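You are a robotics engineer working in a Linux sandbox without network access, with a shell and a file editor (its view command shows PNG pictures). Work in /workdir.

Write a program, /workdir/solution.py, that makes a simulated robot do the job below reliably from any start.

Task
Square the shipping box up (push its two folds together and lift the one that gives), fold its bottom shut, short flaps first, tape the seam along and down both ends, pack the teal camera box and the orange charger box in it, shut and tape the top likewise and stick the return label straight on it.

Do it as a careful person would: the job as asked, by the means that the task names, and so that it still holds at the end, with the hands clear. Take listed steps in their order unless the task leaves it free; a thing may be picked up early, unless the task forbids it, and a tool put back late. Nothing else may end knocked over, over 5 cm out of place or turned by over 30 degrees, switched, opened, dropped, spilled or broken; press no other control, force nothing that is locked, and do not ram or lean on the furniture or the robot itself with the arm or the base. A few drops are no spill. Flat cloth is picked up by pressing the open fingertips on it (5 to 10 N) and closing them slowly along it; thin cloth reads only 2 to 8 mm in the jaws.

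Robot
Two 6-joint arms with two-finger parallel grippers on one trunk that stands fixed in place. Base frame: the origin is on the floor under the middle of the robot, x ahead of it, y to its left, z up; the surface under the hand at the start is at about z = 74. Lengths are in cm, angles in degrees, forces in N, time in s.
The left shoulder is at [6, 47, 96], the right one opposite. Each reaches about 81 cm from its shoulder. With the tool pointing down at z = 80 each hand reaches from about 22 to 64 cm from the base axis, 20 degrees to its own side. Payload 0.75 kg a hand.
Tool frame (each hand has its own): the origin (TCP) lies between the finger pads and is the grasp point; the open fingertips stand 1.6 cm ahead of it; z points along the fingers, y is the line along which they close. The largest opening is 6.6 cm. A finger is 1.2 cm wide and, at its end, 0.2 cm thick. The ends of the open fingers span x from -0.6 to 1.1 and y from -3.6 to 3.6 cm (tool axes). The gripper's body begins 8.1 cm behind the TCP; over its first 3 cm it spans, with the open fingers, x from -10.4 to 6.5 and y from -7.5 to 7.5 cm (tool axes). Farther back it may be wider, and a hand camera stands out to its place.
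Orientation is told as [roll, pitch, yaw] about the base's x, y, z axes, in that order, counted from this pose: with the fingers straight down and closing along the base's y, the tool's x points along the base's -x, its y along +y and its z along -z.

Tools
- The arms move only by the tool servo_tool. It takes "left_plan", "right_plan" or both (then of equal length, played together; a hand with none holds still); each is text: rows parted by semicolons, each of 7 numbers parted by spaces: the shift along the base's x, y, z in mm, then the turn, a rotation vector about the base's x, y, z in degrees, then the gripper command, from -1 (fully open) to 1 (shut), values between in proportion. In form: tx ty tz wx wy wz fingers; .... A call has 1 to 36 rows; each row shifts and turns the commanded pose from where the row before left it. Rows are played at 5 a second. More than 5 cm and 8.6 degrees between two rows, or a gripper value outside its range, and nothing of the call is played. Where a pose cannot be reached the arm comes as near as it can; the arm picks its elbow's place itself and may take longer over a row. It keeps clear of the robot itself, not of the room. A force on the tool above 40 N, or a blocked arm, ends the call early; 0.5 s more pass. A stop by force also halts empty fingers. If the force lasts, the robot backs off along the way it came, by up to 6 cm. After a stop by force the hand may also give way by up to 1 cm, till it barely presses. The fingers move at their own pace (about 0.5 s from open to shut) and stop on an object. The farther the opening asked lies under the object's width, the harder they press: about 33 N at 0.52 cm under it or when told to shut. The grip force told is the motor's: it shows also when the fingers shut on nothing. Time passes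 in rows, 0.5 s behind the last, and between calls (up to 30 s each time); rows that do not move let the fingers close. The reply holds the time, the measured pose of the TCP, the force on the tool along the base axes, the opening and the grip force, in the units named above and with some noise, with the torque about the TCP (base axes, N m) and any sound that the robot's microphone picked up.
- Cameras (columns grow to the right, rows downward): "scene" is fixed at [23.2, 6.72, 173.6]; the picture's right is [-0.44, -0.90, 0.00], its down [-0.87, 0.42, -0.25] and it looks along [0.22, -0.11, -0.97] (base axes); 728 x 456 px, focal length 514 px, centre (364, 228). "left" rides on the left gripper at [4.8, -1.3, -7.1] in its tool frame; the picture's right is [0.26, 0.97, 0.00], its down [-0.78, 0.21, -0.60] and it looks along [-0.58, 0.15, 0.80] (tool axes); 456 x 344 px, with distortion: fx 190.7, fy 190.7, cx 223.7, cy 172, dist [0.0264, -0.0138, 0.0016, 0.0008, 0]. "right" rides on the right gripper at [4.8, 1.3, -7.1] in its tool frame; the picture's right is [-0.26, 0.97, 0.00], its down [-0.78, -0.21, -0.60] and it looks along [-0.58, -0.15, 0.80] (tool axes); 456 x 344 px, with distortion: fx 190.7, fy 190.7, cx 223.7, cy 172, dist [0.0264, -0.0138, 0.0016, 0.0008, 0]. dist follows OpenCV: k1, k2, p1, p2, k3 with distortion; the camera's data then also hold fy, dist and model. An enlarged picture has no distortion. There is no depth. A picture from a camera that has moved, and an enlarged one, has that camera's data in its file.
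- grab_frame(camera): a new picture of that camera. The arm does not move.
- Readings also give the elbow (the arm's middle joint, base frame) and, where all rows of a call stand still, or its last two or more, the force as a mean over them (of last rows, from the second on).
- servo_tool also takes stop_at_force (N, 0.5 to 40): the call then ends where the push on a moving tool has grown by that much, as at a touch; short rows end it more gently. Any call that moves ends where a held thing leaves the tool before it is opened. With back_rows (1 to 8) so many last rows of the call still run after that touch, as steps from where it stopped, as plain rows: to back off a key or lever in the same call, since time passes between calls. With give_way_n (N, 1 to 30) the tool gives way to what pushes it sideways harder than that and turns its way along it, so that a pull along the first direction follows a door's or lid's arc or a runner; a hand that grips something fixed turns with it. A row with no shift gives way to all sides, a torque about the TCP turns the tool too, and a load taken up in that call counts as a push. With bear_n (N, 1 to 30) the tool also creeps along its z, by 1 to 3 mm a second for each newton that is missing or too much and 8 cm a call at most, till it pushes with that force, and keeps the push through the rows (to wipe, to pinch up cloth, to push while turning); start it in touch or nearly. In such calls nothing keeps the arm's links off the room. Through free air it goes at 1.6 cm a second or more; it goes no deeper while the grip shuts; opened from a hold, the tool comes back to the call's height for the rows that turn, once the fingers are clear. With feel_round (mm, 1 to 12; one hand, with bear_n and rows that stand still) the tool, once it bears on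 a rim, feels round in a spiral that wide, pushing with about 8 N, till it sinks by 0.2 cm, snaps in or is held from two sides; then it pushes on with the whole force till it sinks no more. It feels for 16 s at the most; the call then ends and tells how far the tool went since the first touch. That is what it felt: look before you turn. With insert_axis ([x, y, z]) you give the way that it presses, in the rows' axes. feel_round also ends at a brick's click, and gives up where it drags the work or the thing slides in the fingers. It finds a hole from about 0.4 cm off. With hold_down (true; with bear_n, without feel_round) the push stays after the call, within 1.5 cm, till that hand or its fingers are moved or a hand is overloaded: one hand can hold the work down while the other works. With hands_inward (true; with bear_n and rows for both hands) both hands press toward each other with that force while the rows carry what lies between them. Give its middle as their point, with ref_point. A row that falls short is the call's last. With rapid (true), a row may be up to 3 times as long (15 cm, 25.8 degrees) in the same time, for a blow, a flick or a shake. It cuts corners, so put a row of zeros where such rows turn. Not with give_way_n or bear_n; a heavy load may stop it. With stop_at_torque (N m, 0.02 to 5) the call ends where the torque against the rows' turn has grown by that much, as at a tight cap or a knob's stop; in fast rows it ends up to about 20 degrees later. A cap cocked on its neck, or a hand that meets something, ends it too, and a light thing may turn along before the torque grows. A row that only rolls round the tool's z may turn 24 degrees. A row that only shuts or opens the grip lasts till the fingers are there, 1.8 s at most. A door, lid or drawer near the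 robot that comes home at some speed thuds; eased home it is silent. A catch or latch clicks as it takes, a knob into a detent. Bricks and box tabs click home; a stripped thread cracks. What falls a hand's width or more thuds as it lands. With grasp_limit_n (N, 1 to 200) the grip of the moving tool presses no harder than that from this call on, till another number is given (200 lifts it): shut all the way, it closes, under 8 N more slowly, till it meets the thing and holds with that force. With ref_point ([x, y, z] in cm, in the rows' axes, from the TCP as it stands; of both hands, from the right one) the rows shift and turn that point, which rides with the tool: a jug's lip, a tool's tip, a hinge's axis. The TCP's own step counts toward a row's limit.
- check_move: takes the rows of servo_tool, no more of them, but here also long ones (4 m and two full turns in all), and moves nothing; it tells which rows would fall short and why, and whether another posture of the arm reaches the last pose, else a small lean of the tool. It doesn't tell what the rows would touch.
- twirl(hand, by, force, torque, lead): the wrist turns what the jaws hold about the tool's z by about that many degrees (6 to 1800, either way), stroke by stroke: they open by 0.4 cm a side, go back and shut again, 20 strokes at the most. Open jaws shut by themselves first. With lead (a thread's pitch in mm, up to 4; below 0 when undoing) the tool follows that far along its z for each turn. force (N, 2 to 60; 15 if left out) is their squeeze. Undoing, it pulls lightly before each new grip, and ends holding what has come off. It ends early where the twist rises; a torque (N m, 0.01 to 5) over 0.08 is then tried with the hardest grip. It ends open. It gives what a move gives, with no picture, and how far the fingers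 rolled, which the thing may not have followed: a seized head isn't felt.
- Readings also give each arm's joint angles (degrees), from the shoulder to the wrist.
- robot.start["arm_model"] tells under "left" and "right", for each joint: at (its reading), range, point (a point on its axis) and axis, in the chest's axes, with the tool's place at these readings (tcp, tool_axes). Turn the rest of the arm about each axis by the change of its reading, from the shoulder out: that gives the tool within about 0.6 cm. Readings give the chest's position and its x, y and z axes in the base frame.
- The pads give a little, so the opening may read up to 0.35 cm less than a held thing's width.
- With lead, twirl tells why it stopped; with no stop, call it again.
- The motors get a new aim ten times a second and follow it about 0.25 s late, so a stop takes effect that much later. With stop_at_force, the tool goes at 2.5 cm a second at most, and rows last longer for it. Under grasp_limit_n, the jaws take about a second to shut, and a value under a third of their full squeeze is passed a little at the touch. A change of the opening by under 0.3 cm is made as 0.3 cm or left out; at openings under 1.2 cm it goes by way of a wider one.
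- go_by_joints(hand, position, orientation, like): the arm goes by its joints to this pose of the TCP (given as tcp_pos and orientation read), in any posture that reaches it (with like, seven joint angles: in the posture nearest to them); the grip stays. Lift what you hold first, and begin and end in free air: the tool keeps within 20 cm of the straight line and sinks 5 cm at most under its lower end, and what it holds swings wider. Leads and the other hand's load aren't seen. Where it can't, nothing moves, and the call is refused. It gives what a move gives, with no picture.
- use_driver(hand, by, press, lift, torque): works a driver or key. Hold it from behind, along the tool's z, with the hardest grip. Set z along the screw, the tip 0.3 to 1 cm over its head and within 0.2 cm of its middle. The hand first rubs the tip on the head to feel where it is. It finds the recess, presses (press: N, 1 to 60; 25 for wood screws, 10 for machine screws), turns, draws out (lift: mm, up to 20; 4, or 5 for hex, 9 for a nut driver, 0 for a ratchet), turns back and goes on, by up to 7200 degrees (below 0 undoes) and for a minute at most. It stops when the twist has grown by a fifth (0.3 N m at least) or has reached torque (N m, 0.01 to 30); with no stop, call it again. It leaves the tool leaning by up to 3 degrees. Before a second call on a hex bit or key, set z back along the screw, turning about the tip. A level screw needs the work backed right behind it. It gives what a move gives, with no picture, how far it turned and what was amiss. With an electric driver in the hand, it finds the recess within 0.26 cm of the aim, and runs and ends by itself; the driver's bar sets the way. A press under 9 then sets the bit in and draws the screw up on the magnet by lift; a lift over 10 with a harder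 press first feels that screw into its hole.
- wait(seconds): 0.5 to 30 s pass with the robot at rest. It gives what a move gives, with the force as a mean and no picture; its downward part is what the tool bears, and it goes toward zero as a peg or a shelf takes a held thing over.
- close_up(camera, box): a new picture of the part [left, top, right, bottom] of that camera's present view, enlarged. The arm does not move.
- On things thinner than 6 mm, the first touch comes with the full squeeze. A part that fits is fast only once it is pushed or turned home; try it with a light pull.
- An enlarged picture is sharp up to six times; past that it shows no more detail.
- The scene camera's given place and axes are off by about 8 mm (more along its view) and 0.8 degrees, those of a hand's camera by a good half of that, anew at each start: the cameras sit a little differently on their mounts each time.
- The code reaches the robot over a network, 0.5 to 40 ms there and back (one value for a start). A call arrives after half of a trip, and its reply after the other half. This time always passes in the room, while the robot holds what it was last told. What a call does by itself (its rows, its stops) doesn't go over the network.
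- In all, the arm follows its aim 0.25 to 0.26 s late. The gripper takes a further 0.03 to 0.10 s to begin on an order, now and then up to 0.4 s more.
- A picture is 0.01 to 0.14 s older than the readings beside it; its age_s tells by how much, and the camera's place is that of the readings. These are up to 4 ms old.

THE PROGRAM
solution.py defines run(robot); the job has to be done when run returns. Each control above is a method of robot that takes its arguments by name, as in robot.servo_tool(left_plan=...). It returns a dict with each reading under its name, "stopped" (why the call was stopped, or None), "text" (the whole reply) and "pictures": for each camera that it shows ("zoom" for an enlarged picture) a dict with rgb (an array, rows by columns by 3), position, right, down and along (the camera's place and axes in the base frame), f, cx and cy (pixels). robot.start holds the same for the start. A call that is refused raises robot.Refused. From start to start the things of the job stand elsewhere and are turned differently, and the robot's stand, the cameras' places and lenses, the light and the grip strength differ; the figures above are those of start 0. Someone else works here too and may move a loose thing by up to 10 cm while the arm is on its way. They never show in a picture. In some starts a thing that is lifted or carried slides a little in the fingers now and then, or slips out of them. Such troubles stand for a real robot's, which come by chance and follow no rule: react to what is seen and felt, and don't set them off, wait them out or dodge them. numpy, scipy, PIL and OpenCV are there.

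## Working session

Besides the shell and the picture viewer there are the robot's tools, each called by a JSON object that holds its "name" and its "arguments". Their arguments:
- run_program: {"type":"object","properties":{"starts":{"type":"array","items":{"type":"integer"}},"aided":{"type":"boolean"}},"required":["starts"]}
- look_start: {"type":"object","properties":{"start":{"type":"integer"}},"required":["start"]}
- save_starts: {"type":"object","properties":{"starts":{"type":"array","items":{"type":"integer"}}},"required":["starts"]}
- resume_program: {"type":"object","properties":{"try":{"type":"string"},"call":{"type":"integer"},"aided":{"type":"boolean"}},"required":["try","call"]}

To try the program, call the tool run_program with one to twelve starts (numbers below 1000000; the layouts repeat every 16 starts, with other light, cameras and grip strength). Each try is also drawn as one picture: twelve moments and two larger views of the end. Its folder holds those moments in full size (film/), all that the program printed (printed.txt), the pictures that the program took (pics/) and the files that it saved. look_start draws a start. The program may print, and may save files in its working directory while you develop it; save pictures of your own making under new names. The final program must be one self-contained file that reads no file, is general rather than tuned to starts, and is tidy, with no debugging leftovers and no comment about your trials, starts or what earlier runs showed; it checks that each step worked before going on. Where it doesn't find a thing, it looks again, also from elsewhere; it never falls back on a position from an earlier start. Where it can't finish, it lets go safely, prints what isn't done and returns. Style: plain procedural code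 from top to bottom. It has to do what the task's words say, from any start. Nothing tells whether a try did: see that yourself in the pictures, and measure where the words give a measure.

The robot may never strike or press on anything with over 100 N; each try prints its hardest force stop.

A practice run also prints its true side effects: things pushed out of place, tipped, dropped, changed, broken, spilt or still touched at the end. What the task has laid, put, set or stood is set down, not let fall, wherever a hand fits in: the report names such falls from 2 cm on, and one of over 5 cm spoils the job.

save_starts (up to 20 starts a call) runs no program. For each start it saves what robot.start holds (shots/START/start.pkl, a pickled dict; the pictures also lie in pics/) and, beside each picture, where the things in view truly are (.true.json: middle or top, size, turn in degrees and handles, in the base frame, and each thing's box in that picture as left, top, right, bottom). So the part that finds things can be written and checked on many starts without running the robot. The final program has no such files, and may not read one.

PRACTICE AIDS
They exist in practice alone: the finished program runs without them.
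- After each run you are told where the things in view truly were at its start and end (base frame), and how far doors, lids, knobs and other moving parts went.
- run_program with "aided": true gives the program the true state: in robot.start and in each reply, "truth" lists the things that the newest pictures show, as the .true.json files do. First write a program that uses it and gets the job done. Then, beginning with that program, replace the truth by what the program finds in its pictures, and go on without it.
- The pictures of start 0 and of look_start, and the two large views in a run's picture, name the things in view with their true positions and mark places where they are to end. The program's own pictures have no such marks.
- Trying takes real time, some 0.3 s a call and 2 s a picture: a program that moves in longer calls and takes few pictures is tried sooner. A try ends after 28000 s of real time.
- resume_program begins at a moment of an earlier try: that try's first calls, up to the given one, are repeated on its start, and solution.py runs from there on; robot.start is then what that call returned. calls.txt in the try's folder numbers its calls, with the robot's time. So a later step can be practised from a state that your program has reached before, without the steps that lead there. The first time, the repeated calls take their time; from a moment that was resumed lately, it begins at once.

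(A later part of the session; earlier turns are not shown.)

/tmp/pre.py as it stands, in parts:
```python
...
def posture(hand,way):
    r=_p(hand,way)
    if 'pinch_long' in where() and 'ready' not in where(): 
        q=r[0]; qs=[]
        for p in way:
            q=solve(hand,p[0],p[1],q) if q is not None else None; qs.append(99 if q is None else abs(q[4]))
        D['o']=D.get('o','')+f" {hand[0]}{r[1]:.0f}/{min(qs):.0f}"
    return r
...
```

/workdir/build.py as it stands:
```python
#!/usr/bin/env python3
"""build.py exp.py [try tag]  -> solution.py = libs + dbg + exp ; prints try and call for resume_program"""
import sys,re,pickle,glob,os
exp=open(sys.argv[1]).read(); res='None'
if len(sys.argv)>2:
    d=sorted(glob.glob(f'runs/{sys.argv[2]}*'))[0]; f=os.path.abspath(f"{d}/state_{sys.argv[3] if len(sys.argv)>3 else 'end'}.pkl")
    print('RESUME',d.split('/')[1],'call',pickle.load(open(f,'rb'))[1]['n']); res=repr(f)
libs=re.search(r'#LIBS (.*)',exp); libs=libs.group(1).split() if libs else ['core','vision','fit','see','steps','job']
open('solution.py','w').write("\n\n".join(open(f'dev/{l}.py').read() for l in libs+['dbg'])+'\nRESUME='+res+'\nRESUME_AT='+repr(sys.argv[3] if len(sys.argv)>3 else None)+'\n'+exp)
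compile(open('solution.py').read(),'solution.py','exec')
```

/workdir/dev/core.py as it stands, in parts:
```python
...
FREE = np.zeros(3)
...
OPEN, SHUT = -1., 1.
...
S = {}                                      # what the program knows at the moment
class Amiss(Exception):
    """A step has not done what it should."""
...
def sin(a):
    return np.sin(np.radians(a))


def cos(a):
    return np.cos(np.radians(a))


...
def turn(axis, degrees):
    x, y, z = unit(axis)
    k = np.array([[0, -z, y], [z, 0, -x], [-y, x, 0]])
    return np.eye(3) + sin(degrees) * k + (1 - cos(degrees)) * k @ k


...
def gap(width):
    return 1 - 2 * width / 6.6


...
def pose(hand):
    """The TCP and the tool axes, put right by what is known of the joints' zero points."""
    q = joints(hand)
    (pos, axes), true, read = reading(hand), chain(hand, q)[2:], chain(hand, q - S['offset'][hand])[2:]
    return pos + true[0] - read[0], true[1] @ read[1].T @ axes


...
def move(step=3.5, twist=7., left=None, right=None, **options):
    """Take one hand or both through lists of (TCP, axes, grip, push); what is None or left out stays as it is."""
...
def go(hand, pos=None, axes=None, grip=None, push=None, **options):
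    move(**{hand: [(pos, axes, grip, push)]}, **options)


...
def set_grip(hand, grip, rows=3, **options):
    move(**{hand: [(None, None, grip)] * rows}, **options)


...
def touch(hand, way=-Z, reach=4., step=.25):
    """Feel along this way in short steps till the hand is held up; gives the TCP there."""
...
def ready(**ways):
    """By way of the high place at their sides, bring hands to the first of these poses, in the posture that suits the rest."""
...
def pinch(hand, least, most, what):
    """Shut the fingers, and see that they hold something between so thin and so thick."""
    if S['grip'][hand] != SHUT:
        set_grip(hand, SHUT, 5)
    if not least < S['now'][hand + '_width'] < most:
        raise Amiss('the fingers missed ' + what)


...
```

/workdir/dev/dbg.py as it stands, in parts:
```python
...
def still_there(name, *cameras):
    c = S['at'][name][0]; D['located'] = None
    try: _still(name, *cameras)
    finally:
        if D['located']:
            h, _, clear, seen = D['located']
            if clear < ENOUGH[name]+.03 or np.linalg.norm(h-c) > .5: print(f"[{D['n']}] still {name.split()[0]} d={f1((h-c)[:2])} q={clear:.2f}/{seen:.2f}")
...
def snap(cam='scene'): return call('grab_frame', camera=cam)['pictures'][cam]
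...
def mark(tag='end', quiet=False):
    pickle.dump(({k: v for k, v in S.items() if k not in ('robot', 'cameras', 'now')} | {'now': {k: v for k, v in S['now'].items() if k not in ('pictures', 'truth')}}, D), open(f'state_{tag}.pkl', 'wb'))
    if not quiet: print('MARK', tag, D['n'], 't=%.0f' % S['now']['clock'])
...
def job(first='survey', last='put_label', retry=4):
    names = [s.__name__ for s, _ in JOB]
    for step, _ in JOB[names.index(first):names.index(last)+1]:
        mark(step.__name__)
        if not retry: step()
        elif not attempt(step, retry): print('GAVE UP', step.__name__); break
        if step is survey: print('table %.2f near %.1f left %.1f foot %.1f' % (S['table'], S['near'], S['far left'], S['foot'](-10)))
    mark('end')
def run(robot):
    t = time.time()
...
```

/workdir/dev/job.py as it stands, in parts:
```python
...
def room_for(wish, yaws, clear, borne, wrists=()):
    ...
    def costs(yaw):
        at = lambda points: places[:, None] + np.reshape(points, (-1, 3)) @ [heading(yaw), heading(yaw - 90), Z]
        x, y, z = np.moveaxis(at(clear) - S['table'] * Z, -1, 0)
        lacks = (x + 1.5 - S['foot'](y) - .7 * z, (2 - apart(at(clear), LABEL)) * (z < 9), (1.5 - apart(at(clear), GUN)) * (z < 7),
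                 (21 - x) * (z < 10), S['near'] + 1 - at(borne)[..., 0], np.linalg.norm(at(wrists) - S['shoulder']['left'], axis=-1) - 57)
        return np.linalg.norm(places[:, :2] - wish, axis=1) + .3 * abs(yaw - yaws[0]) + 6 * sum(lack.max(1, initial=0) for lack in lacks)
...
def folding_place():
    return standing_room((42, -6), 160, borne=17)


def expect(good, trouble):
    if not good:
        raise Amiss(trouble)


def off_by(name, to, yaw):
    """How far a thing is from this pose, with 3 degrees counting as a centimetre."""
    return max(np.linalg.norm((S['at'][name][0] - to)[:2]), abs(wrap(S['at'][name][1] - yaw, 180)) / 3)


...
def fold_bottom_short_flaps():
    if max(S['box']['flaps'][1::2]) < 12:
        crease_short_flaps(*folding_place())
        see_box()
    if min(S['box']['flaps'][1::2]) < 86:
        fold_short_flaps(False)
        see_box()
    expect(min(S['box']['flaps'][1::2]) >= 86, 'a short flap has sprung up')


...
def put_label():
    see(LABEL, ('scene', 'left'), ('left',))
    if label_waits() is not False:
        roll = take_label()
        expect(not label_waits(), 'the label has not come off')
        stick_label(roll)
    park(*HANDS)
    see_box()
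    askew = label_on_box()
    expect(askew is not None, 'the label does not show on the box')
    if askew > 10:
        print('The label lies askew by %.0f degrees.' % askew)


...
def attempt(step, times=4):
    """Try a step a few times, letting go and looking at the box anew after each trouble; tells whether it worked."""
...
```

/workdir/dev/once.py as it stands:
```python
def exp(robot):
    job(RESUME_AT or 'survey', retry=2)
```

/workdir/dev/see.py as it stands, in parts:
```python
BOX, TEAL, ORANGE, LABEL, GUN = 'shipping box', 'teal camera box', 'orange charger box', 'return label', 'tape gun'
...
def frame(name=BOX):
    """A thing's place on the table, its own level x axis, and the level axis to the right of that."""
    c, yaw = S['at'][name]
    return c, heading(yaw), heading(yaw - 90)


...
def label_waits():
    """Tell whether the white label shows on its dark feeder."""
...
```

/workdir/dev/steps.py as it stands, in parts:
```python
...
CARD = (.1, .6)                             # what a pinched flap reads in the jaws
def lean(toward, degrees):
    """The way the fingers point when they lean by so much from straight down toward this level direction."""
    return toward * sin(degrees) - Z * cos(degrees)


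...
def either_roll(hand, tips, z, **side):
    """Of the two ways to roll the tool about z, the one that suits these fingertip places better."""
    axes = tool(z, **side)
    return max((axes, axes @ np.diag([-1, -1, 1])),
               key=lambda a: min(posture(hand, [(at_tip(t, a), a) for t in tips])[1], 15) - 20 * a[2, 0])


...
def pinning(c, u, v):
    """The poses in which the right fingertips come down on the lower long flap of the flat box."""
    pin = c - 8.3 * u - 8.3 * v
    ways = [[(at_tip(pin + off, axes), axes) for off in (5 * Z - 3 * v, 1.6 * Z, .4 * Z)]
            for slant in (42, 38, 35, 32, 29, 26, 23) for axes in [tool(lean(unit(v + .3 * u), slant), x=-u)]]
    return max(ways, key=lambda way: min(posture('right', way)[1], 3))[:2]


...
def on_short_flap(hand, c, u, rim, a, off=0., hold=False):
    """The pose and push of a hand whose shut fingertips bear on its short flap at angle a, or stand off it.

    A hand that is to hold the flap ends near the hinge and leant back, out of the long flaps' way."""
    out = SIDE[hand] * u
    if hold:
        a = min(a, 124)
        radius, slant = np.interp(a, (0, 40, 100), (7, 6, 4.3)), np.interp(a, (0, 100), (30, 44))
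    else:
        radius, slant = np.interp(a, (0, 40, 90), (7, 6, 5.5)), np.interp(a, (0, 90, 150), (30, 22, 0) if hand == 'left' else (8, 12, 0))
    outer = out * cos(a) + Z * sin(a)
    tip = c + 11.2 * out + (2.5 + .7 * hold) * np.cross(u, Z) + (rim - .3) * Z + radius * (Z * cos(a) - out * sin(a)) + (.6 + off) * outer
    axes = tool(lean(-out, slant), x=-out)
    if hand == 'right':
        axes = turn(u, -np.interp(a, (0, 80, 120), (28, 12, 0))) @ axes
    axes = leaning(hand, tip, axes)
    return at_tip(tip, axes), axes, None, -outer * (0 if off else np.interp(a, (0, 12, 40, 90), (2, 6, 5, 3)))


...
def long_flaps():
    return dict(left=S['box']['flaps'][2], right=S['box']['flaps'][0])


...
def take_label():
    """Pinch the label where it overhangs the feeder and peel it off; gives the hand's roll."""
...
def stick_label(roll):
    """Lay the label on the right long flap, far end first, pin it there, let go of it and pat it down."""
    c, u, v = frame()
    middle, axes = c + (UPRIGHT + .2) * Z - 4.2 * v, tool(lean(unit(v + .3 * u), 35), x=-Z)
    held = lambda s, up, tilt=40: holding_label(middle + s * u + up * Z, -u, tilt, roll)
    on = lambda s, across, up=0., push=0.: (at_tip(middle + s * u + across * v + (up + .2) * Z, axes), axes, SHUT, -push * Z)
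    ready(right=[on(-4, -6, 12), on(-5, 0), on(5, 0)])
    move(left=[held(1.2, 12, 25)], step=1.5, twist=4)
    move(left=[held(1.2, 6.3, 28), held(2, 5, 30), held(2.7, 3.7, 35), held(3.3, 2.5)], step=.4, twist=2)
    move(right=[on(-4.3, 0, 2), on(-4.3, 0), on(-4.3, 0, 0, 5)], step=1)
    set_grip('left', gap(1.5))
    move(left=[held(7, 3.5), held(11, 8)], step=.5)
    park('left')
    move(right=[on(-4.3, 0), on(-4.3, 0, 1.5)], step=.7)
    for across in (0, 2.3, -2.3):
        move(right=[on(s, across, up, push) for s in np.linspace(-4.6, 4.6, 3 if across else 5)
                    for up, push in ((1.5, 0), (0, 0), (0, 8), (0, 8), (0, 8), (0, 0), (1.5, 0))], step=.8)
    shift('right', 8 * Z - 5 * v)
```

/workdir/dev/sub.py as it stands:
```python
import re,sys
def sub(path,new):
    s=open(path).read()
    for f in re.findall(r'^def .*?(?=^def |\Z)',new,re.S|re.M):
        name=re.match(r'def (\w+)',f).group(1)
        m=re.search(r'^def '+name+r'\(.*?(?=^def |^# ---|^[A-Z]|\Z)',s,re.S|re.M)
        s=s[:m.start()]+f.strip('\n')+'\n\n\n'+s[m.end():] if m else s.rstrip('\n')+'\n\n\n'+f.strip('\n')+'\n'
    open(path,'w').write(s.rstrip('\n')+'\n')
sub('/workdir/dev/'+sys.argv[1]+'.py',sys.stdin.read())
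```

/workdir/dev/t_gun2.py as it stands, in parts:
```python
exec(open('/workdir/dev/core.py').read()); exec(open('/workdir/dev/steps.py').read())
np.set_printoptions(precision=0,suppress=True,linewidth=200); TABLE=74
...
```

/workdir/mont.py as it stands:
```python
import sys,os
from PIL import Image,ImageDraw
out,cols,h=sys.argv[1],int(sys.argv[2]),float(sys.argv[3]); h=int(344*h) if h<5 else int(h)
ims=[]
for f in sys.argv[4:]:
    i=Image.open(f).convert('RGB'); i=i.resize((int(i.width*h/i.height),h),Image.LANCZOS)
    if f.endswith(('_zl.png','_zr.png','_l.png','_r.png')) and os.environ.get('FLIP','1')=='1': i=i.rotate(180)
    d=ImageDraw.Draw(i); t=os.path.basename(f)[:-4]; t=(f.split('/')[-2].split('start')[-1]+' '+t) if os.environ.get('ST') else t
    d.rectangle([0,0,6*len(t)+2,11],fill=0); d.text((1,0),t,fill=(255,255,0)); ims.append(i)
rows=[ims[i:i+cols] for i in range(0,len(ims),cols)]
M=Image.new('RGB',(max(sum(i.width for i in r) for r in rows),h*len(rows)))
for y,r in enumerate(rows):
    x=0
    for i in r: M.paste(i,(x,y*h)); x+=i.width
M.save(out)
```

```bash
cd /workdir && ./t 118_start8 229 252 lr | cut -c1-190; echo; ./t 118_start9 281 300 lr | cut -c1-190
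```

```text
229 swing:1116 |L p=32.6 27.0 115.8 e=0.3 0.4 0.2 F=-1 -0 -2 w=6.6 |R p=49.0 -33.8 126.6 e=-0.4 0.2 0.2 F=-1 0 -3 w=6.6  ||40.4 -11.3 74.2 y-79 t0 
230 swing:1116  
231 swing:1116 |R p=50.7 -41.0 128.7 e=0.0 0.0 0.3 F=0 -1 -5 w=6.6  
232 swing:1116 |L p=48.4 30.7 128.9 e=0.4 0.4 -0.1 F=3 -0 2 w=6.6  
233 ready:1116 |L p=34.2 -14.1 85.2 e=-0.2 -0.2 0.4 F=-7 10 4 w=6.6 |R p=29.0 -22.2 88.0 e=0.1 -0.1 -0.0 F=-1 1 4 w=6.6  ||40.4 -11.3 74.2 y-79 t0 bK=-73 wL=2
234 trim:1116  
236 crack_walls:1118 |R p=31.9 -21.4 77.1 e=0.0 0.1 0.5 F=-3 -3 6 w=0.0  
237 touch:1119 |R p=32.0 -21.4 76.7 e=0.1 0.1 0.3 F=-3 -4 6 w=0.0  
238 touch:1119 |R p=32.0 -21.3 76.5 e=0.1 0.2 0.4 F=-3 -4 6 w=0.0  
239 touch:1119 |R p=32.0 -21.2 76.2 e=0.1 0.3 0.3 F=-3 -2 4 w=0.0  
240 touch:1119 |R p=32.0 -21.2 75.9 e=0.1 0.3 0.3 F=-3 -3 6 w=0.0  
241 touch:1119 |R p=32.0 -21.2 75.7 e=0.2 0.3 0.3 F=-3 -4 5 w=0.0  
242 touch:1119 |R p=32.1 -21.2 75.5 e=0.3 0.3 0.4 F=-5 -6 11 w=0.0  ||40.5 -11.3 74.2 y-79 t0 bK=-73 wL=2
243 touch:1119 |R p=32.2 -21.2 75.5 e=0.3 0.3 0.6 F=-8 -7 16 w=0.0  
244 touch:1119 |R p=32.0 -21.4 75.6 e=0.2 0.2 0.1 F=2 4 -9 w=0.0  ||40.4 -11.3 74.2 y-79 t0 bK=-73 wL=2
245 crack_walls:1120 |R p=31.9 -21.4 75.5 e=-0.0 0.1 -0.1 F=0 -0 22 w=0.0  ||40.3 -11.4 74.2 y-79 t0 bK=-73 wL=2
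246 crack_walls:1121 |L p=36.2 -18.6 80.8 e=0.9 0.7 0.3 F=-8 13 5 w=4.99  ||41.0 -11.9 74.2 y-82 t0 bK=-58 wL=2
247 pinch:1122 |L p=35.6 -19.0 80.8 e=0.3 0.3 0.3 F=-4 8 4 w=0.0  ||41.0 -11.9 74.2 y-82 t0 bK=-63 wL=2
248 let_go:377 |L p=35.6 -14.7 91.2 e=0.7 0.4 -0.7 F=0 -1 -8 w=0.0 |R p=29.4 -22.7 87.8 e=-0.0 0.2 0.3 F=1 -0 -6 w=0.0  
249 park:333 |L p=48.1 31.3 125.0 e=0.5 0.7 -0.1 F=9 -3 4 w=0.0 |R p=50.6 -40.9 129.2 e=-0.1 -0.1 0.3 F=1 0 -2 w=0.0  ||41.0 -11.9 74.2 y-82 t0 
250 swing:924 |L p=32.7 27.1 115.0 e=0.4 0.5 -0.5 F=0 -1 0 w=0.0  
251 swing:924 |R p=50.5 -38.9 130.8 e=-0.2 -0.2 0.6 F=-2 0 -3 w=0.0  
252 swing:924  

281 swing:1116 |L p=32.6 26.7 115.1 e=0.1 0.1 -0.4 F=2 0 1 w=6.6 |R p=49.5 -42.1 123.6 e=-0.2 -0.0 -0.2 F=2 1 0 w=6.6  ||41.0 -12.1 74.2 y-90 t0 
282 swing:1116 |L p=46.2 27.8 126.9 e=0.1 0.1 -0.6 F=-2 -0 -2 w=6.6  
283 ready:1116 |L p=34.9 -13.2 85.6 e=-0.2 -0.1 0.2 F=-8 11 3 w=6.6 |R p=28.4 -20.3 88.7 e=-0.2 0.0 -0.0 F=1 0 2 w=6.6  ||41.0 -12.1 74.2 y-90 t0 bK=-73 wL=2
284 trim:1116  
286 crack_walls:1118 |R p=31.8 -20.3 77.4 e=0.2 -0.0 0.1 F=-4 -4 5 w=0.0  
287 touch:1119 |R p=31.8 -20.2 77.2 e=0.2 0.0 0.1 F=-4 -4 5 w=0.0  
288 touch:1119 |R p=31.8 -20.3 76.9 e=0.2 -0.0 0.0 F=-3 -4 5 w=0.0  
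289 touch:1119 |R p=31.8 -20.2 76.7 e=0.2 0.0 0.1 F=-4 -4 6 w=0.0  
290 touch:1119 |R p=31.8 -20.2 76.4 e=0.2 0.0 0.1 F=-4 -5 4 w=0.0  
291 touch:1119 |R p=31.9 -20.2 76.2 e=0.2 0.0 0.1 F=-5 -4 5 w=0.0  
292 touch:1119 |R p=31.9 -20.2 76.0 e=0.2 0.1 0.1 F=-3 -4 6 w=0.0  
293 touch:1119 |R p=31.9 -20.1 75.9 e=0.3 0.1 0.3 F=-6 -7 12 w=0.0  ||41.0 -12.0 74.2 y-90 t0 bK=-73 wL=2
294 touch:1119 |R p=31.9 -20.2 76.0 e=0.3 0.0 0.1 F=1 2 -5 w=0.0  ||41.0 -12.1 74.2 y-89 t0 bK=-73 wL=2
295 crack_walls:1120 |R p=31.8 -20.2 75.9 e=0.2 -0.0 -0.0 F=3 0 19 w=0.0  ||40.9 -12.1 74.2 y-89 t0 bK=-73 wL=2
296 crack_walls:1121 |L p=36.4 -18.0 81.2 e=1.1 0.6 0.1 F=-10 17 6 w=4.99  ||40.9 -12.1 74.2 y-89 t0 bK=-61 wL=2
297 pinch:1122 |L p=35.9 -18.4 81.1 e=0.7 0.3 -0.1 F=-8 12 4 w=0.0  ||40.9 -12.1 74.2 y-89 t0 bK=-66 wL=2
298 let_go:377 |L p=36.2 -14.1 90.9 e=0.4 0.4 -1.3 F=1 -0 -7 w=0.0 |R p=29.6 -21.1 88.2 e=0.2 -0.1 -0.0 F=0 -1 -7 w=0.0  
299 park:333 |L p=45.9 28.5 123.7 e=0.4 0.3 -0.4 F=9 -3 4 w=0.0 |R p=49.8 -41.9 124.4 e=-0.1 -0.1 0.0 F=0 1 -4 w=0.0  ||40.9 -12.1 74.2 y-89 t0 
300 swing:924 |L p=33.2 27.0 115.1 e=0.4 0.3 -0.5 F=4 -1 2 w=0.0  
```

```bash
cd /workdir && ./t 118_start16 358 373 lr | cut -c1-220; echo; ./t 118_start26 255 300 lr | grep -i "short_fl" | cut -c1-220; python3 mont.py pics/m.png 3 0.8 runs/118_start28/p0717_zs.png runs/118_start26/p0658_zs.png runs/118_start31/p0766_zs.png
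```

```text
358 swing:1266 |L p=48.7 31.9 129.0 e=-0.1 0.3 0.1 F=-2 -1 -1 w=4.04 |R p=35.8 -27.2 115.5 e=0.0 -0.1 -0.3 F=4 2 2 w=3.96  ||38.7 -13.9 87.1 y-22 t90 bK=-82 bL=13 bR=13 wL=90
359 swing:1266  
360 swing:1266 |L p=41.6 45.1 114.2 e=0.0 -0.1 0.3 F=4 -0 0 w=4.04  
361 swing:1266 |R p=36.3 -30.8 112.9 e=-0.1 -0.2 -0.5 F=6 0 2 w=3.96  
362 ready:1266 |L p=28.6 2.2 104.5 e=-0.0 -0.0 0.2 F=-3 12 -4 w=4.04 |R p=55.7 -9.5 104.5 e=-0.2 -0.3 0.1 F=-18 -10 -5 w=3.96  ||38.7 -13.9 87.1 y-22 t90 bK=-82 bL=13 bR=13 tK=2 wL=90
363 trim:1266  
365 fold_short_flaps:1268 |L p=31.6 1.3 100.9 e=0.2 0.1 0.1 F=-5 11 -2 w=0.0 |R p=53.3 -7.8 100.6 e=0.1 0.3 -0.1 F=-15 -9 -7 w=0.0  
366 fold_short_flaps:1270 |L p=34.8 0.2 99.6 e=0.4 0.2 -0.0 F=-7 13 -1 w=0.0 |R p=51.3 -7.2 99.0 e=0.2 -0.1 -0.6 F=-16 -15 -4 w=0.0  ||38.2 -13.7 87.1 y-21 t90 bK=-82 bL=34 bR=28 wL=90
367 fold_short_flaps:1270 |L p=37.4 -1.1 94.3 e=0.2 0.0 -0.2 F=-2 5 0 w=0.0 |R p=48.6 -5.5 93.6 e=0.0 0.4 -1.0 F=-17 -14 -3 w=0.0  ||32.6 -11.5 87.1 y-19 t90 bF=-2 bK=-82 bL=38 bR=15 wL=87
368 fold_short_flaps:1270 |L p=35.7 -0.5 89.6 e=0.1 0.0 0.0 F=-6 13 0 w=0.0 |R p=49.5 -4.6 91.8 e=-0.8 1.8 2.2 F=6 11 19 w=0.0  ||33.5 -10.9 87.3 y-16 t90 bF=-2 bK=-82 bL=45 bR=28 tF=-2 tK=9 wL=86
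369 fold_short_flaps:1272  ||33.5 -10.9 87.3 y-16 t90 bK=-82 bL=46 bR=28 tF=-2 tK=9 wL=86
370 fold_short_flaps:1273 |L p=35.5 -0.5 104.6 e=0.0 -0.1 -0.7 F=2 -2 -4 w=0.0 |R p=50.3 -6.7 104.3 e=0.4 0.1 -1.0 F=22 17 8 w=0.0  ||32.9 -11.8 87.1 y-16 t90 bK=-82 bL=38 bR=15 tF=2 tK=2 wL=86
371 peer:934 |L p=37.0 44.3 111.2 e=-0.0 0.1 -0.1 F=7 -3 3 w=0.0  
372 peer:934 |L p=35.6 26.4 116.5 e=-0.0 0.1 -0.1 F=6 -1 4 w=0.0  
373 peer:934 |R p=33.0 -33.2 111.1 e=0.2 0.3 -0.2 F=8 3 5 w=0.0  

255 rease_short_flaps:1230 |L p=33.1 1.0 97.9 e=0.6 0.1 -0.1 F=8 -8 4 w=0.23 |R p=53.4 -7.9 98.2 e=0.1 -0.2 0.1 F=4 2 7 w=0.23  ||39.4 -13.3 87.1 y-21 t90 bK=-77 tK=3 wL=90
256 rease_short_flaps:1233 |L p=34.0 0.7 97.9 e=0.5 0.3 -0.0 F=-11 9 -0 w=0.23 |R p=52.5 -7.4 98.1 e=0.2 -0.0 0.2 F=13 6 4 w=0.23  ||39.5 -13.2 87.2 y-21 t90 bK=-77 bL=8 bR=10 tK=3 wL=91
257 rease_short_flaps:1233 |L p=35.0 0.3 97.7 e=0.5 0.2 -0.0 F=-13 10 -0 w=0.23 |R p=51.4 -7.1 97.9 e=0.1 -0.0 0.2 F=11 6 2 w=0.23  ||39.5 -13.2 87.2 y-21 t90 bK=-77 bL=18 bR=19 wL=91
258 rease_short_flaps:1233 |L p=36.1 0.1 97.2 e=0.5 0.3 0.1 F=-13 11 -0 w=0.23 |R p=50.3 -6.5 97.3 e=0.0 0.2 0.2 F=10 7 2 w=0.23  ||39.6 -13.1 87.2 y-21 t90 bK=-77 bL=29 bR=31 tK=2 wL=91
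259 rease_short_flaps:1234  ||39.6 -13.1 87.1 y-21 t90 bK=-77 bL=30 bR=32 tK=2 wL=91
260 rease_short_flaps:1236 |L p=38.1 5.1 101.1 e=0.6 0.3 -0.9 F=1 -2 -6 w=4.03 |R p=48.5 -10.4 102.7 e=-0.0 0.0 -0.5 F=10 8 -0 w=4.03  ||39.4 -13.1 87.1 y-20 t90 bK=-77 bL=13 bR=15 wL=90
275 fold_short_flaps:1268 |L p=32.0 0.8 100.1 e=0.2 0.2 0.1 F=-4 11 -2 w=0.0 |R p=53.4 -8.0 99.9 e=-0.1 0.3 -0.1 F=3 1 2 w=0.0  
276 fold_short_flaps:1270 |L p=34.9 -0.0 99.0 e=0.4 0.3 0.1 F=-6 13 0 w=0.0 |R p=51.5 -7.6 98.0 e=0.3 -0.2 -1.0 F=7 0 5 w=0.0  ||39.2 -13.0 87.1 y-20 t90 bK=-77 bL=33 bR=31 wL=90
277 fold_short_flaps:1270 |L p=37.9 -1.1 94.0 e=0.6 0.4 0.2 F=-5 10 4 w=0.0 |R p=49.4 -6.5 93.7 e=0.8 -0.4 -0.2 F=8 4 10 w=0.0  ||38.6 -12.4 87.1 y-20 t90 bF=-2 bK=-77 bL=84 bR=86 tK=3 wL=88
278 fold_short_flaps:1270 |L p=35.9 -0.6 88.8 e=0.2 0.3 -0.1 F=-7 15 -0 w=0.0 |R p=50.1 -6.1 88.4 e=-0.3 0.4 -0.5 F=6 8 4 w=0.0  ||38.5 -12.4 87.1 y-20 t90 bF=-2 bK=-77 bL=142 bR=154 tK=3 wL=88
279 fold_short_flaps:1272  ||38.5 -12.4 87.1 y-20 t90 bK=-77 bL=143 bR=156 tK=3 wL=88
280 fold_short_flaps:1273 |L p=35.5 -0.7 103.9 e=-0.0 0.1 -0.8 F=1 -2 -6 w=0.0 |R p=50.3 -6.9 103.3 e=0.3 0.1 -1.3 F=13 10 2 w=0.0  ||38.6 -12.5 87.1 y-20 t90 bK=-77 bL=89 bR=95 tK=2 wL=88
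```

View /workdir/pics/m.png

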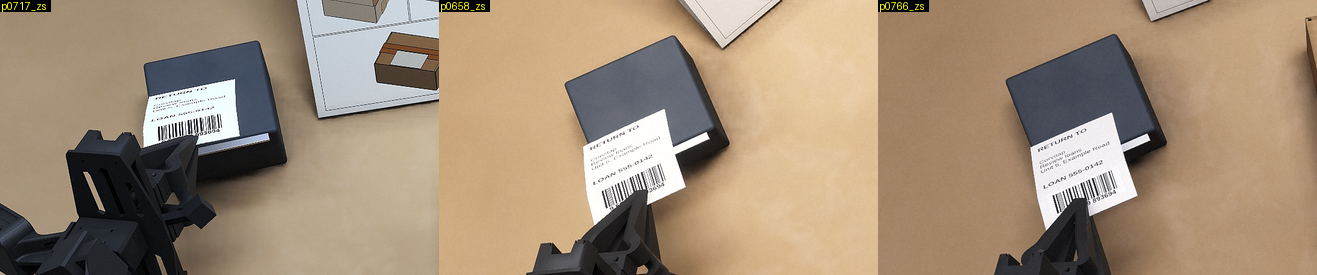

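```bash
cd /workdir && grep -E "room|^table" runs/118_start8/log.txt runs/118_start9/log.txt | cut -d: -f2 | tr '\n' ';'; echo; ./t 118_start9 156 178 r | cut -c1-150; ./t 118_start9 44 52 l | cut -c1-150; sed -n '/^\[5[0-9]\]/p;/^\[[67][0-9]\]/p' runs/118_start9/log.txt | cut -c1-150
```

```text
table 73.75 near 21.8 left 36.2 foot 62.7;MARK make_room 38 t=70;  room 39.5 -1.5 96;  room 36.5 -4.5 108;  room 39.5 -11.8 98;  room 39.6 -12.0 98;table 74.35 near 21.8 left 47.6 foot 55.0;MARK make_room 37 t=69;  room 40.0 -11.5 90;  room 40.5 -11.0 90;  room 40.0 -11.5 90;  room 40.5 -11.0 90;  room 39.7 -11.8 90;  room 40.0 -12.0 92;
156 swing:1092 |R p=47.7 -39.3 119.9 e=-0.1 -0.1 0.5 F=1 -0 1 w=6.6  ||39.7 -12.0 74.2 y-86 t0 wL=2
157 ready:1092 |R p=30.7 -36.3 92.3 e=0.3 -0.1 0.3 F=7 4 1 w=6.6  
158 trim:1092  
159 bend_back_flap:1093 |R p=28.3 -28.4 78.1 e=-0.2 0.0 -0.2 F=0 2 2 w=6.6  
160 touch:1094 |R p=28.3 -28.4 77.8 e=-0.2 -0.0 -0.2 F=0 1 4 w=6.6  
161 touch:1094 |R p=28.3 -28.4 77.7 e=-0.2 -0.0 -0.1 F=1 2 3 w=6.6  
162 touch:1094 |R p=28.3 -28.4 77.7 e=-0.2 -0.0 0.2 F=1 0 2 w=6.6  
163 touch:1094 |R p=28.3 -28.4 77.7 e=-0.2 -0.1 0.4 F=1 1 3 w=6.6  
164 touch:1094 |R p=28.3 -28.4 77.7 e=-0.2 -0.1 0.6 F=0 1 3 w=6.6  
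165 touch:1094 |R p=28.3 -28.4 77.6 e=-0.3 -0.1 0.9 F=1 1 3 w=6.6  
166 touch:1094 |R p=28.3 -28.4 77.6 e=-0.2 -0.1 1.1 F=0 1 2 w=6.6  
167 touch:1094 |R p=28.3 -28.5 77.6 e=-0.2 -0.1 1.4 F=1 -0 3 w=6.6  
168 touch:1094 |R p=28.3 -28.5 77.6 e=-0.3 -0.1 1.6 F=1 -0 3 w=6.6  
169 touch:1094 |R p=28.3 -28.5 77.6 e=-0.3 -0.1 1.8 F=1 1 3 w=6.6  
170 touch:1094 |R p=28.2 -28.5 77.6 e=-0.3 -0.1 2.1 F=0 0 3 w=6.6  
171 touch:1094 |R p=28.2 -28.5 77.6 e=-0.3 -0.1 2.3 F=1 1 2 w=6.6  
172 touch:1094 |R p=28.2 -28.5 77.6 e=-0.3 -0.1 2.6 F=-0 -0 3 w=6.6  
173 touch:1094 |R p=28.2 -28.5 77.6 e=-0.3 -0.1 2.8 F=-0 0 2 w=6.6  
174 touch:1094 |R p=28.2 -28.5 77.6 e=-0.3 -0.1 3.1 F=-0 -1 2 w=6.6  
175 touch:1094 |R p=28.2 -28.5 77.6 e=-0.3 -0.1 3.3 F=-0 0 2 w=6.6  
176 let_go:377 |R p=25.8 -28.9 93.6 e=-0.6 -0.3 3.3 F=1 0 -7 w=6.6  ||39.7 -11.8 74.2 y-86 t0 wL=2
177 park:333 |R p=46.9 -42.1 123.9 e=-0.9 -0.6 4.3 F=-7 -0 -7 w=6.6  ||39.7 -11.8 74.2 y-86 t0 
178 swing:924  
44 ready:1596 |L p=39.3 21.0 87.3 e=-0.1 -0.0 0.0 F=2 -0 4 w=6.6  ||36.7 -11.5 74.2 y-85 t0 wL=2
45 move_item:1596 |L p=39.4 21.1 82.7 e=0.0 0.0 -0.0 F=3 0 3 w=6.6  
48 move_item:1596 |L p=39.6 21.0 78.4 e=0.2 -0.1 0.1 F=-7 4 6 w=6.6  
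49 pinch:1596 |L p=39.6 20.9 78.3 e=0.2 -0.1 0.1 F=-4 1 4 w=4.93  
50 move_item:1596 |L p=39.4 21.0 86.4 e=3.4 -9.2 -1.8 F=1 -1 0 w=0.0  
51 let_go:377 |L p=39.4 24.4 98.5 e=0.3 -0.0 0.4 F=0 -0 -7 w=0.0  
52 park:333 |L p=39.5 24.7 121.3 e=0.5 -0.1 0.7 F=1 -1 -5 w=0.0  ||36.7 -11.5 74.2 y-85 t0 
[50] >> stopped in row 6 (left hand): the held thing left the tool; the commanded pose is now the measured one @ set_aside/move_item:1596
[58] saw shipping slr 36.0 -11.0 95 q=0.29/0.94 w3 f0 0 0 0 | T c=36.7 -11.5 74.2 yaw=-85 tilt=0 wK=178
[62] saw teal sl 39.3 19.7 95 q=0.43/1.00  | T 40.3 19.4 76.1 yaw=-84.0 tilt=0
```

```bash
cd /workdir && python3 dev/sub.py steps <<'E'
def crack_walls():
    """Pin the lower flap and lift the upper wall by its flap, so that the stiff new creases give."""
    c, u, v = frame()
    pin, hold = pinning(c, u, v), c - 7 * u - 5.4 * v + 6.8 * Z
    aslant = -np.clip(4 * cos(long_flaps()['left']), 0, 2.2) * v
    lifted = lambda a: hold + 16 * (u * (1 - cos(a)) + Z * sin(a))
    grasp = max(([(hold - 7 * axes[:, 2], axes), (hold + aslant - 3 * axes[:, 2], axes), (hold + aslant, axes), (lifted(45), axes)]
                 for slant in (45, 52, 59) for axes in [either_roll('left', [hold], lean(-u, slant), y=v)]),
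                key=lambda way: min(posture('left', way)[1], 4))
    ready(left=grasp)
    still_there(BOX)
    move(left=[(None, None, OPEN), *grasp[1:3]], step=1.5)
    move(left=[(hold + aslant / 2,)], step=.5)
    pinch('left', *CARD, 'the flap')
    move(left=[(hold,)], step=.5)
    ready(right=[(pin[0][0] + 5 * Z - 4 * v, pin[0][1]), *pin])
    move(right=[(None, None, SHUT), *pin], step=2)
    touch('right')
    go('right', push=-20 * Z)
    move(left=[(lifted(a),) for a in (5, 10, 20, 30, 45)], step=1.2)
    pinch('left', *CARD, 'the flap')
    go('right', push=FREE)
    move(right=[(S['goal']['right'][0] + Z,), (S['goal']['right'][0] - 4 * v + 5 * Z,)], step=2)
    move(left=[(lifted(a),) for a in (30, 20, 12)], step=1.5)
    set_grip('left', OPEN)
    move(left=[(S['goal']['left'][0] - 9 * S['goal']['left'][1][:, 2],)], right=[(S['goal']['right'][0] + 6 * Z,)])
    S['box']['wall'] = 10
E
python3 - <<'E'
p='/workdir/dev/steps.py'; s=open(p).read()
s=s.replace("""        radius, slant = np.interp(a, (0, 40, 90), (7, 6, 5.5)), np.interp(a, (0, 90, 150), (30, 22, 0) if hand == 'left' else (8, 12, 0))""",
"""        radius = np.interp(a, (0, 40), (6.4, 5.2) if hand == 'left' else (6.6, 5.5))
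        slant = np.interp(a, (0, 90, 150), (30, 22, 0) if hand == 'left' else (8, 12, 0))""")
s=s.replace("np.interp(a, (0, 12, 40, 90), (2, 6, 5, 3)))","np.interp(a, (0, 12, 40, 90), (2, 6, 5.5, 3)))")
s=s.replace("""    move(left=[held(1.2, 12, 25)], step=1.5, twist=4)
""","""    move(left=[held(1.2, 12, 25)], step=1.5, twist=4)
    if label_waits():
        raise Amiss('the label has not come off its feeder')
""")
open(p,'w').write(s)
p='/workdir/dev/job.py'; s=open(p).read()
s=s.replace("""        roll = take_label()
        expect(not label_waits(), 'the label has not come off')
        stick_label(roll)
""","""        stick_label(take_label())
""")
s=s.replace("""    if max(S['box']['flaps'][1::2]) < 12:
        crease""","""    near, far = S['box']['flaps'][1::2]
    if max(near, far) < 12 or near < 50 and far < 30 and off_by(BOX, *folding_place()) > 2:
        crease""")
s=s.replace("(x + 1.5 - S['foot'](y) - .7 * z,","(x + 1 - S['foot'](y) - .7 * z,")
open(p,'w').write(s)
p='/workdir/dev/dbg.py'; s=open(p).read()
s=s.replace("    mark('end')\n","    mark('end'); attempt(let_go)\n"); open(p,'w').write(s)
E
python3 build.py dev/once.py; for f in -88 -65; do PRE="_b=bend_back_flap
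def bend_back_flap(): _b(); S['box']['flaps']=(0,0,$f,0)" V=1 python3 dry.py 9 8 1 13| sed 's/\[0\] tape [01][^g]*grip 30//g' | grep -v "^ *$" | sed 's/slide_flat[^;]*;//g; s/push_folds[^;]*;//g' | cut -c1-450; done
```

```text
== 9 t=1195  39.5 -7.0 96 | 42.0 -7.0 90 | 39.5 -10.5 84 | 39.0 -6.0 83 | 42.0 -6.0 160 | 42.0 -6.0 160 | 42.0 -11.0 174 | 34.5 -9.5 178 | 36.0 0.0 180 | 42.5 -11.5 174
     crack_walls/ready:1123: R other arm 1.5; crack_walls:1124: R other arm 1.4; crack_walls:1125: R other arm 1.5; crack_walls:1126: R other arm 1.3; crack_walls:1127: L other arm 1.2; crack_walls:1131: L other arm 1.5; crack_walls:1133: R other arm 1.9;  push_folds:1180: L table 0.2
== 8 t=1217  39.5 -11.5 96 | 39.0 -12.0 102 | 39.0 -12.5 98 | 36.5 -6.0 83 | 42.0 -6.0 160 | 42.0 -6.0 160 | 42.0 -11.0 174 | 37.0 -8.0 178 | 35.0 1.0 180 | 44.0 -11.5 174
     crack_walls:1124: R other arm 1.6; crack_walls:1125: R other arm 1.0; crack_walls:1126: R other arm 0.5;  push_folds:1180: L table 0.2
== 1 t=1185  43.5 -3.0 96 | 44.5 -3.0 102 | 44.5 -3.0 98 | 39.0 -6.0 83 | 43.0 -6.0 160 | 43.0 -6.0 160 | 45.5 -11.0 174 | 42.5 -8.0 178 | 45.2 3.0 180 | 45.5 -11.5 174
      crack_walls:1124: R other arm 1.5; crack_walls:1125: R other arm 1.1; crack_walls:1126: R other arm 1.6; crack_walls:1126: R table 0.8;  push_folds:1180: L table 0.2
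== 13 t=1182  43.5 -4.0 96 | 44.5 -4.0 96 | 44.5 -4.0 96 | 39.0 -6.0 83 | 42.0 -6.0 160 | 42.0 -6.0 160 | 43.5 -11.0 174 | 41.0 -8.0 178 | 43.0 1.0 180 | 44.0 -11.5 174
      crack_walls:1124: R other arm 1.5; crack_walls:1125: R other arm 1.1; crack_walls:1126: R other arm 1.5;  push_folds:1180: L table 0.2
== 9 t=1194  39.5 -7.0 96 | 42.0 -7.0 90 | 39.5 -10.5 84 | 39.0 -6.0 83 | 42.0 -6.0 160 | 42.0 -6.0 160 | 42.0 -11.0 174 | 34.5 -9.5 178 | 36.0 0.0 180 | 42.5 -11.5 174
     crack_walls/ready:1123: R other arm 1.4; crack_walls:1124: R other arm 1.5; crack_walls:1125: R other arm 1.5; crack_walls:1126: R other arm 1.4; crack_walls:1127: L other arm 1.2; crack_walls:1131: L other arm 1.5; crack_walls:1133: R other arm 1.9;  push_folds:1180: L table 0.2
== 8 t=1216  39.5 -11.5 96 | 39.0 -12.0 102 | 39.0 -12.5 98 | 36.5 -6.0 83 | 42.0 -6.0 160 | 42.0 -6.0 160 | 42.0 -11.0 174 | 37.0 -8.0 178 | 35.0 1.0 180 | 44.0 -11.5 174
     crack_walls:1124: R other arm 1.6; crack_walls:1125: R other arm 0.9; crack_walls:1126: R other arm 0.5;  push_folds:1180: L table 0.2
== 1 t=1184  43.5 -3.0 96 | 44.5 -3.0 102 | 44.5 -3.0 98 | 39.0 -6.0 83 | 43.0 -6.0 160 | 43.0 -6.0 160 | 45.5 -11.0 174 | 42.5 -8.0 178 | 45.2 3.0 180 | 45.5 -11.5 174
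      crack_walls:1124: R other arm 1.5; crack_walls:1125: R other arm 1.1; crack_walls:1126: R other arm 1.6; crack_walls:1126: R table 0.8;  push_folds:1180: L table 0.2
== 13 t=1181  43.5 -4.0 96 | 44.5 -4.0 96 | 44.5 -4.0 96 | 39.0 -6.0 83 | 42.0 -6.0 160 | 42.0 -6.0 160 | 43.5 -11.0 174 | 41.0 -8.0 178 | 43.0 1.0 180 | 44.0 -11.5 174
      crack_walls:1124: R other arm 1.5; crack_walls:1125: R other arm 1.1; crack_walls:1126: R other arm 1.5;  push_folds:1180: L table 0.2
```

```bash
cd /workdir && python3 dev/sub.py steps <<'E'
def crack_walls():
    """Pin the lower flap and lift the upper wall by its flap, so that the stiff new creases give."""
    c, u, v = frame()
    pin, hold = pinning(c, u, v), c - 7 * u - 5.4 * v + 6.8 * Z
    lifted = lambda a: hold + 16 * (u * (1 - cos(a)) + Z * sin(a))
    grasp = max(([(hold - 7 * axes[:, 2], axes), (hold, axes), (lifted(45), axes)]
                 for slant in (45, 52, 59) for axes in [either_roll('left', [hold], lean(-u, slant), y=v)]),
                key=lambda way: min(posture('left', way)[1], 4))
    axes = grasp[0][1]

    def toward_flap(part, back):
        aslant = turn(np.cross(v, axes[:, 2]), part * np.clip(.5 * (90 + long_flaps()['left']), 0, 13)) @ axes
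        return hold - (9.6 + back) * axes[:, 2] + 9.6 * aslant[:, 2], aslant
    ready(right=[(pin[0][0] + 8 * Z, pin[0][1]), *pin], left=grasp)
    still_there(BOX)
    move(right=[(None, None, SHUT), *pin], step=2)
    touch('right')
    go('right', push=-20 * Z)
    move(left=[(*toward_flap(1, 6), gap(6)), toward_flap(1, 0), toward_flap(.4, 0)], step=1.5, twist=4)
    pinch('left', *CARD, 'the flap')
    move(left=[(lifted(a), axes) for a in (0, 5, 10, 20, 30, 45)], step=1.2)
    pinch('left', *CARD, 'the flap')
    go('right', push=FREE)
    move(right=[(S['goal']['right'][0] + Z,), (S['goal']['right'][0] - 4 * v + 5 * Z,)], step=2)
    move(left=[(lifted(a),) for a in (30, 20, 12)], step=1.5)
    set_grip('left', OPEN)
    move(left=[(S['goal']['left'][0] - 9 * axes[:, 2],)], right=[(S['goal']['right'][0] + 6 * Z,)])
    S['box']['wall'] = 10
E
python3 build.py dev/once.py; for f in -65; do PRE="_b=bend_back_flap
def bend_back_flap(): _b(); S['box']['flaps']=(0,0,$f,0)
_p=pinch
def pinch(h,*a):
    if 'crack' in where(): c,u,v=frame(); print('   v',(pose(h)[0]-c)@v)
    _p(h,*a)" V=1 python3 dry.py 9 8 1 | sed 's/\[0\] tape [01][^g]*grip 30//g' | grep -v "^ *$" | sed 's/slide_flat[^;]*;//g; s/push_folds[^;]*;//g' | cut -c1-450; done
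```

```text
== 9 t=1189  39.5 -7.0 96 | 42.0 -7.0 90 | 39.5 -10.5 84 | 39.0 -6.0 83 | 42.0 -6.0 160 | 42.0 -6.0 160 | 42.0 -11.0 174 | 34.5 -9.5 178 | 36.0 0.0 180 | 42.5 -11.5 174
     v -6.184473883287856
     v -5.335659695154109
     crack_walls:1123: R other arm 1.7; crack_walls:1126: L other arm 1.7; crack_walls:1127: L other arm 1.7; crack_walls:1128: L other arm 1.4; crack_walls:1132: L other arm 1.5; crack_walls:1134: R other arm 2.0;  push_folds:1181: L table 0.2
== 8 t=1211  39.5 -11.5 96 | 39.0 -12.0 102 | 39.0 -12.5 98 | 36.5 -6.0 83 | 42.0 -6.0 160 | 42.0 -6.0 160 | 42.0 -11.0 174 | 37.0 -8.0 178 | 35.0 1.0 180 | 44.0 -11.5 174
     v -6.152066498488486
     v -5.004053638572285
      push_folds:1181: L table 0.2
== 1 t=1179  43.5 -3.0 96 | 44.5 -3.0 102 | 44.5 -3.0 98 | 39.0 -6.0 83 | 43.0 -6.0 160 | 43.0 -6.0 160 | 45.5 -11.0 174 | 42.5 -8.0 178 | 45.2 3.0 180 | 45.5 -11.5 174
     v -6.19113817284697
     v -5.228264089408321
      crack_walls:1125: R table 0.7;  push_folds:1181: L table 0.2
```

```bash
cd /workdir && sed -i 's/retry=2/retry=3/' dev/once.py; cat dev/once.py; python3 build.py dev/once.py; cat > e <<'E'
#!/bin/bash
# e RUN : troubles only
for d in /workdir/runs/$1*; do echo "== $(basename $d) $(grep -h '^MARK end\|^MARK crash' $d/log.txt)"; grep -hE "Trouble|>>|tape [01]|label_on|GAVE|MISS|still|REFUSED|Error" $d/log.txt $d/printed.txt | grep -vE "heard: snap(, rip)* @ tape|heard: (rip, )*snap(, rip)* @ tape|still tape d" | sed 's/(the readings.*@/@/; s/shipping //; s/; the commanded pose.*@/ @/; s/the force on the tool passed its limit/force/; s/ | T.*//' | grep -v "^Trouble: stopped" | cut -c1-130 | tr '\n' ';' ; echo; done
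E
chmod +x e
```

```text
def exp(robot):
    job(RESUME_AT or 'survey', retry=3)
```

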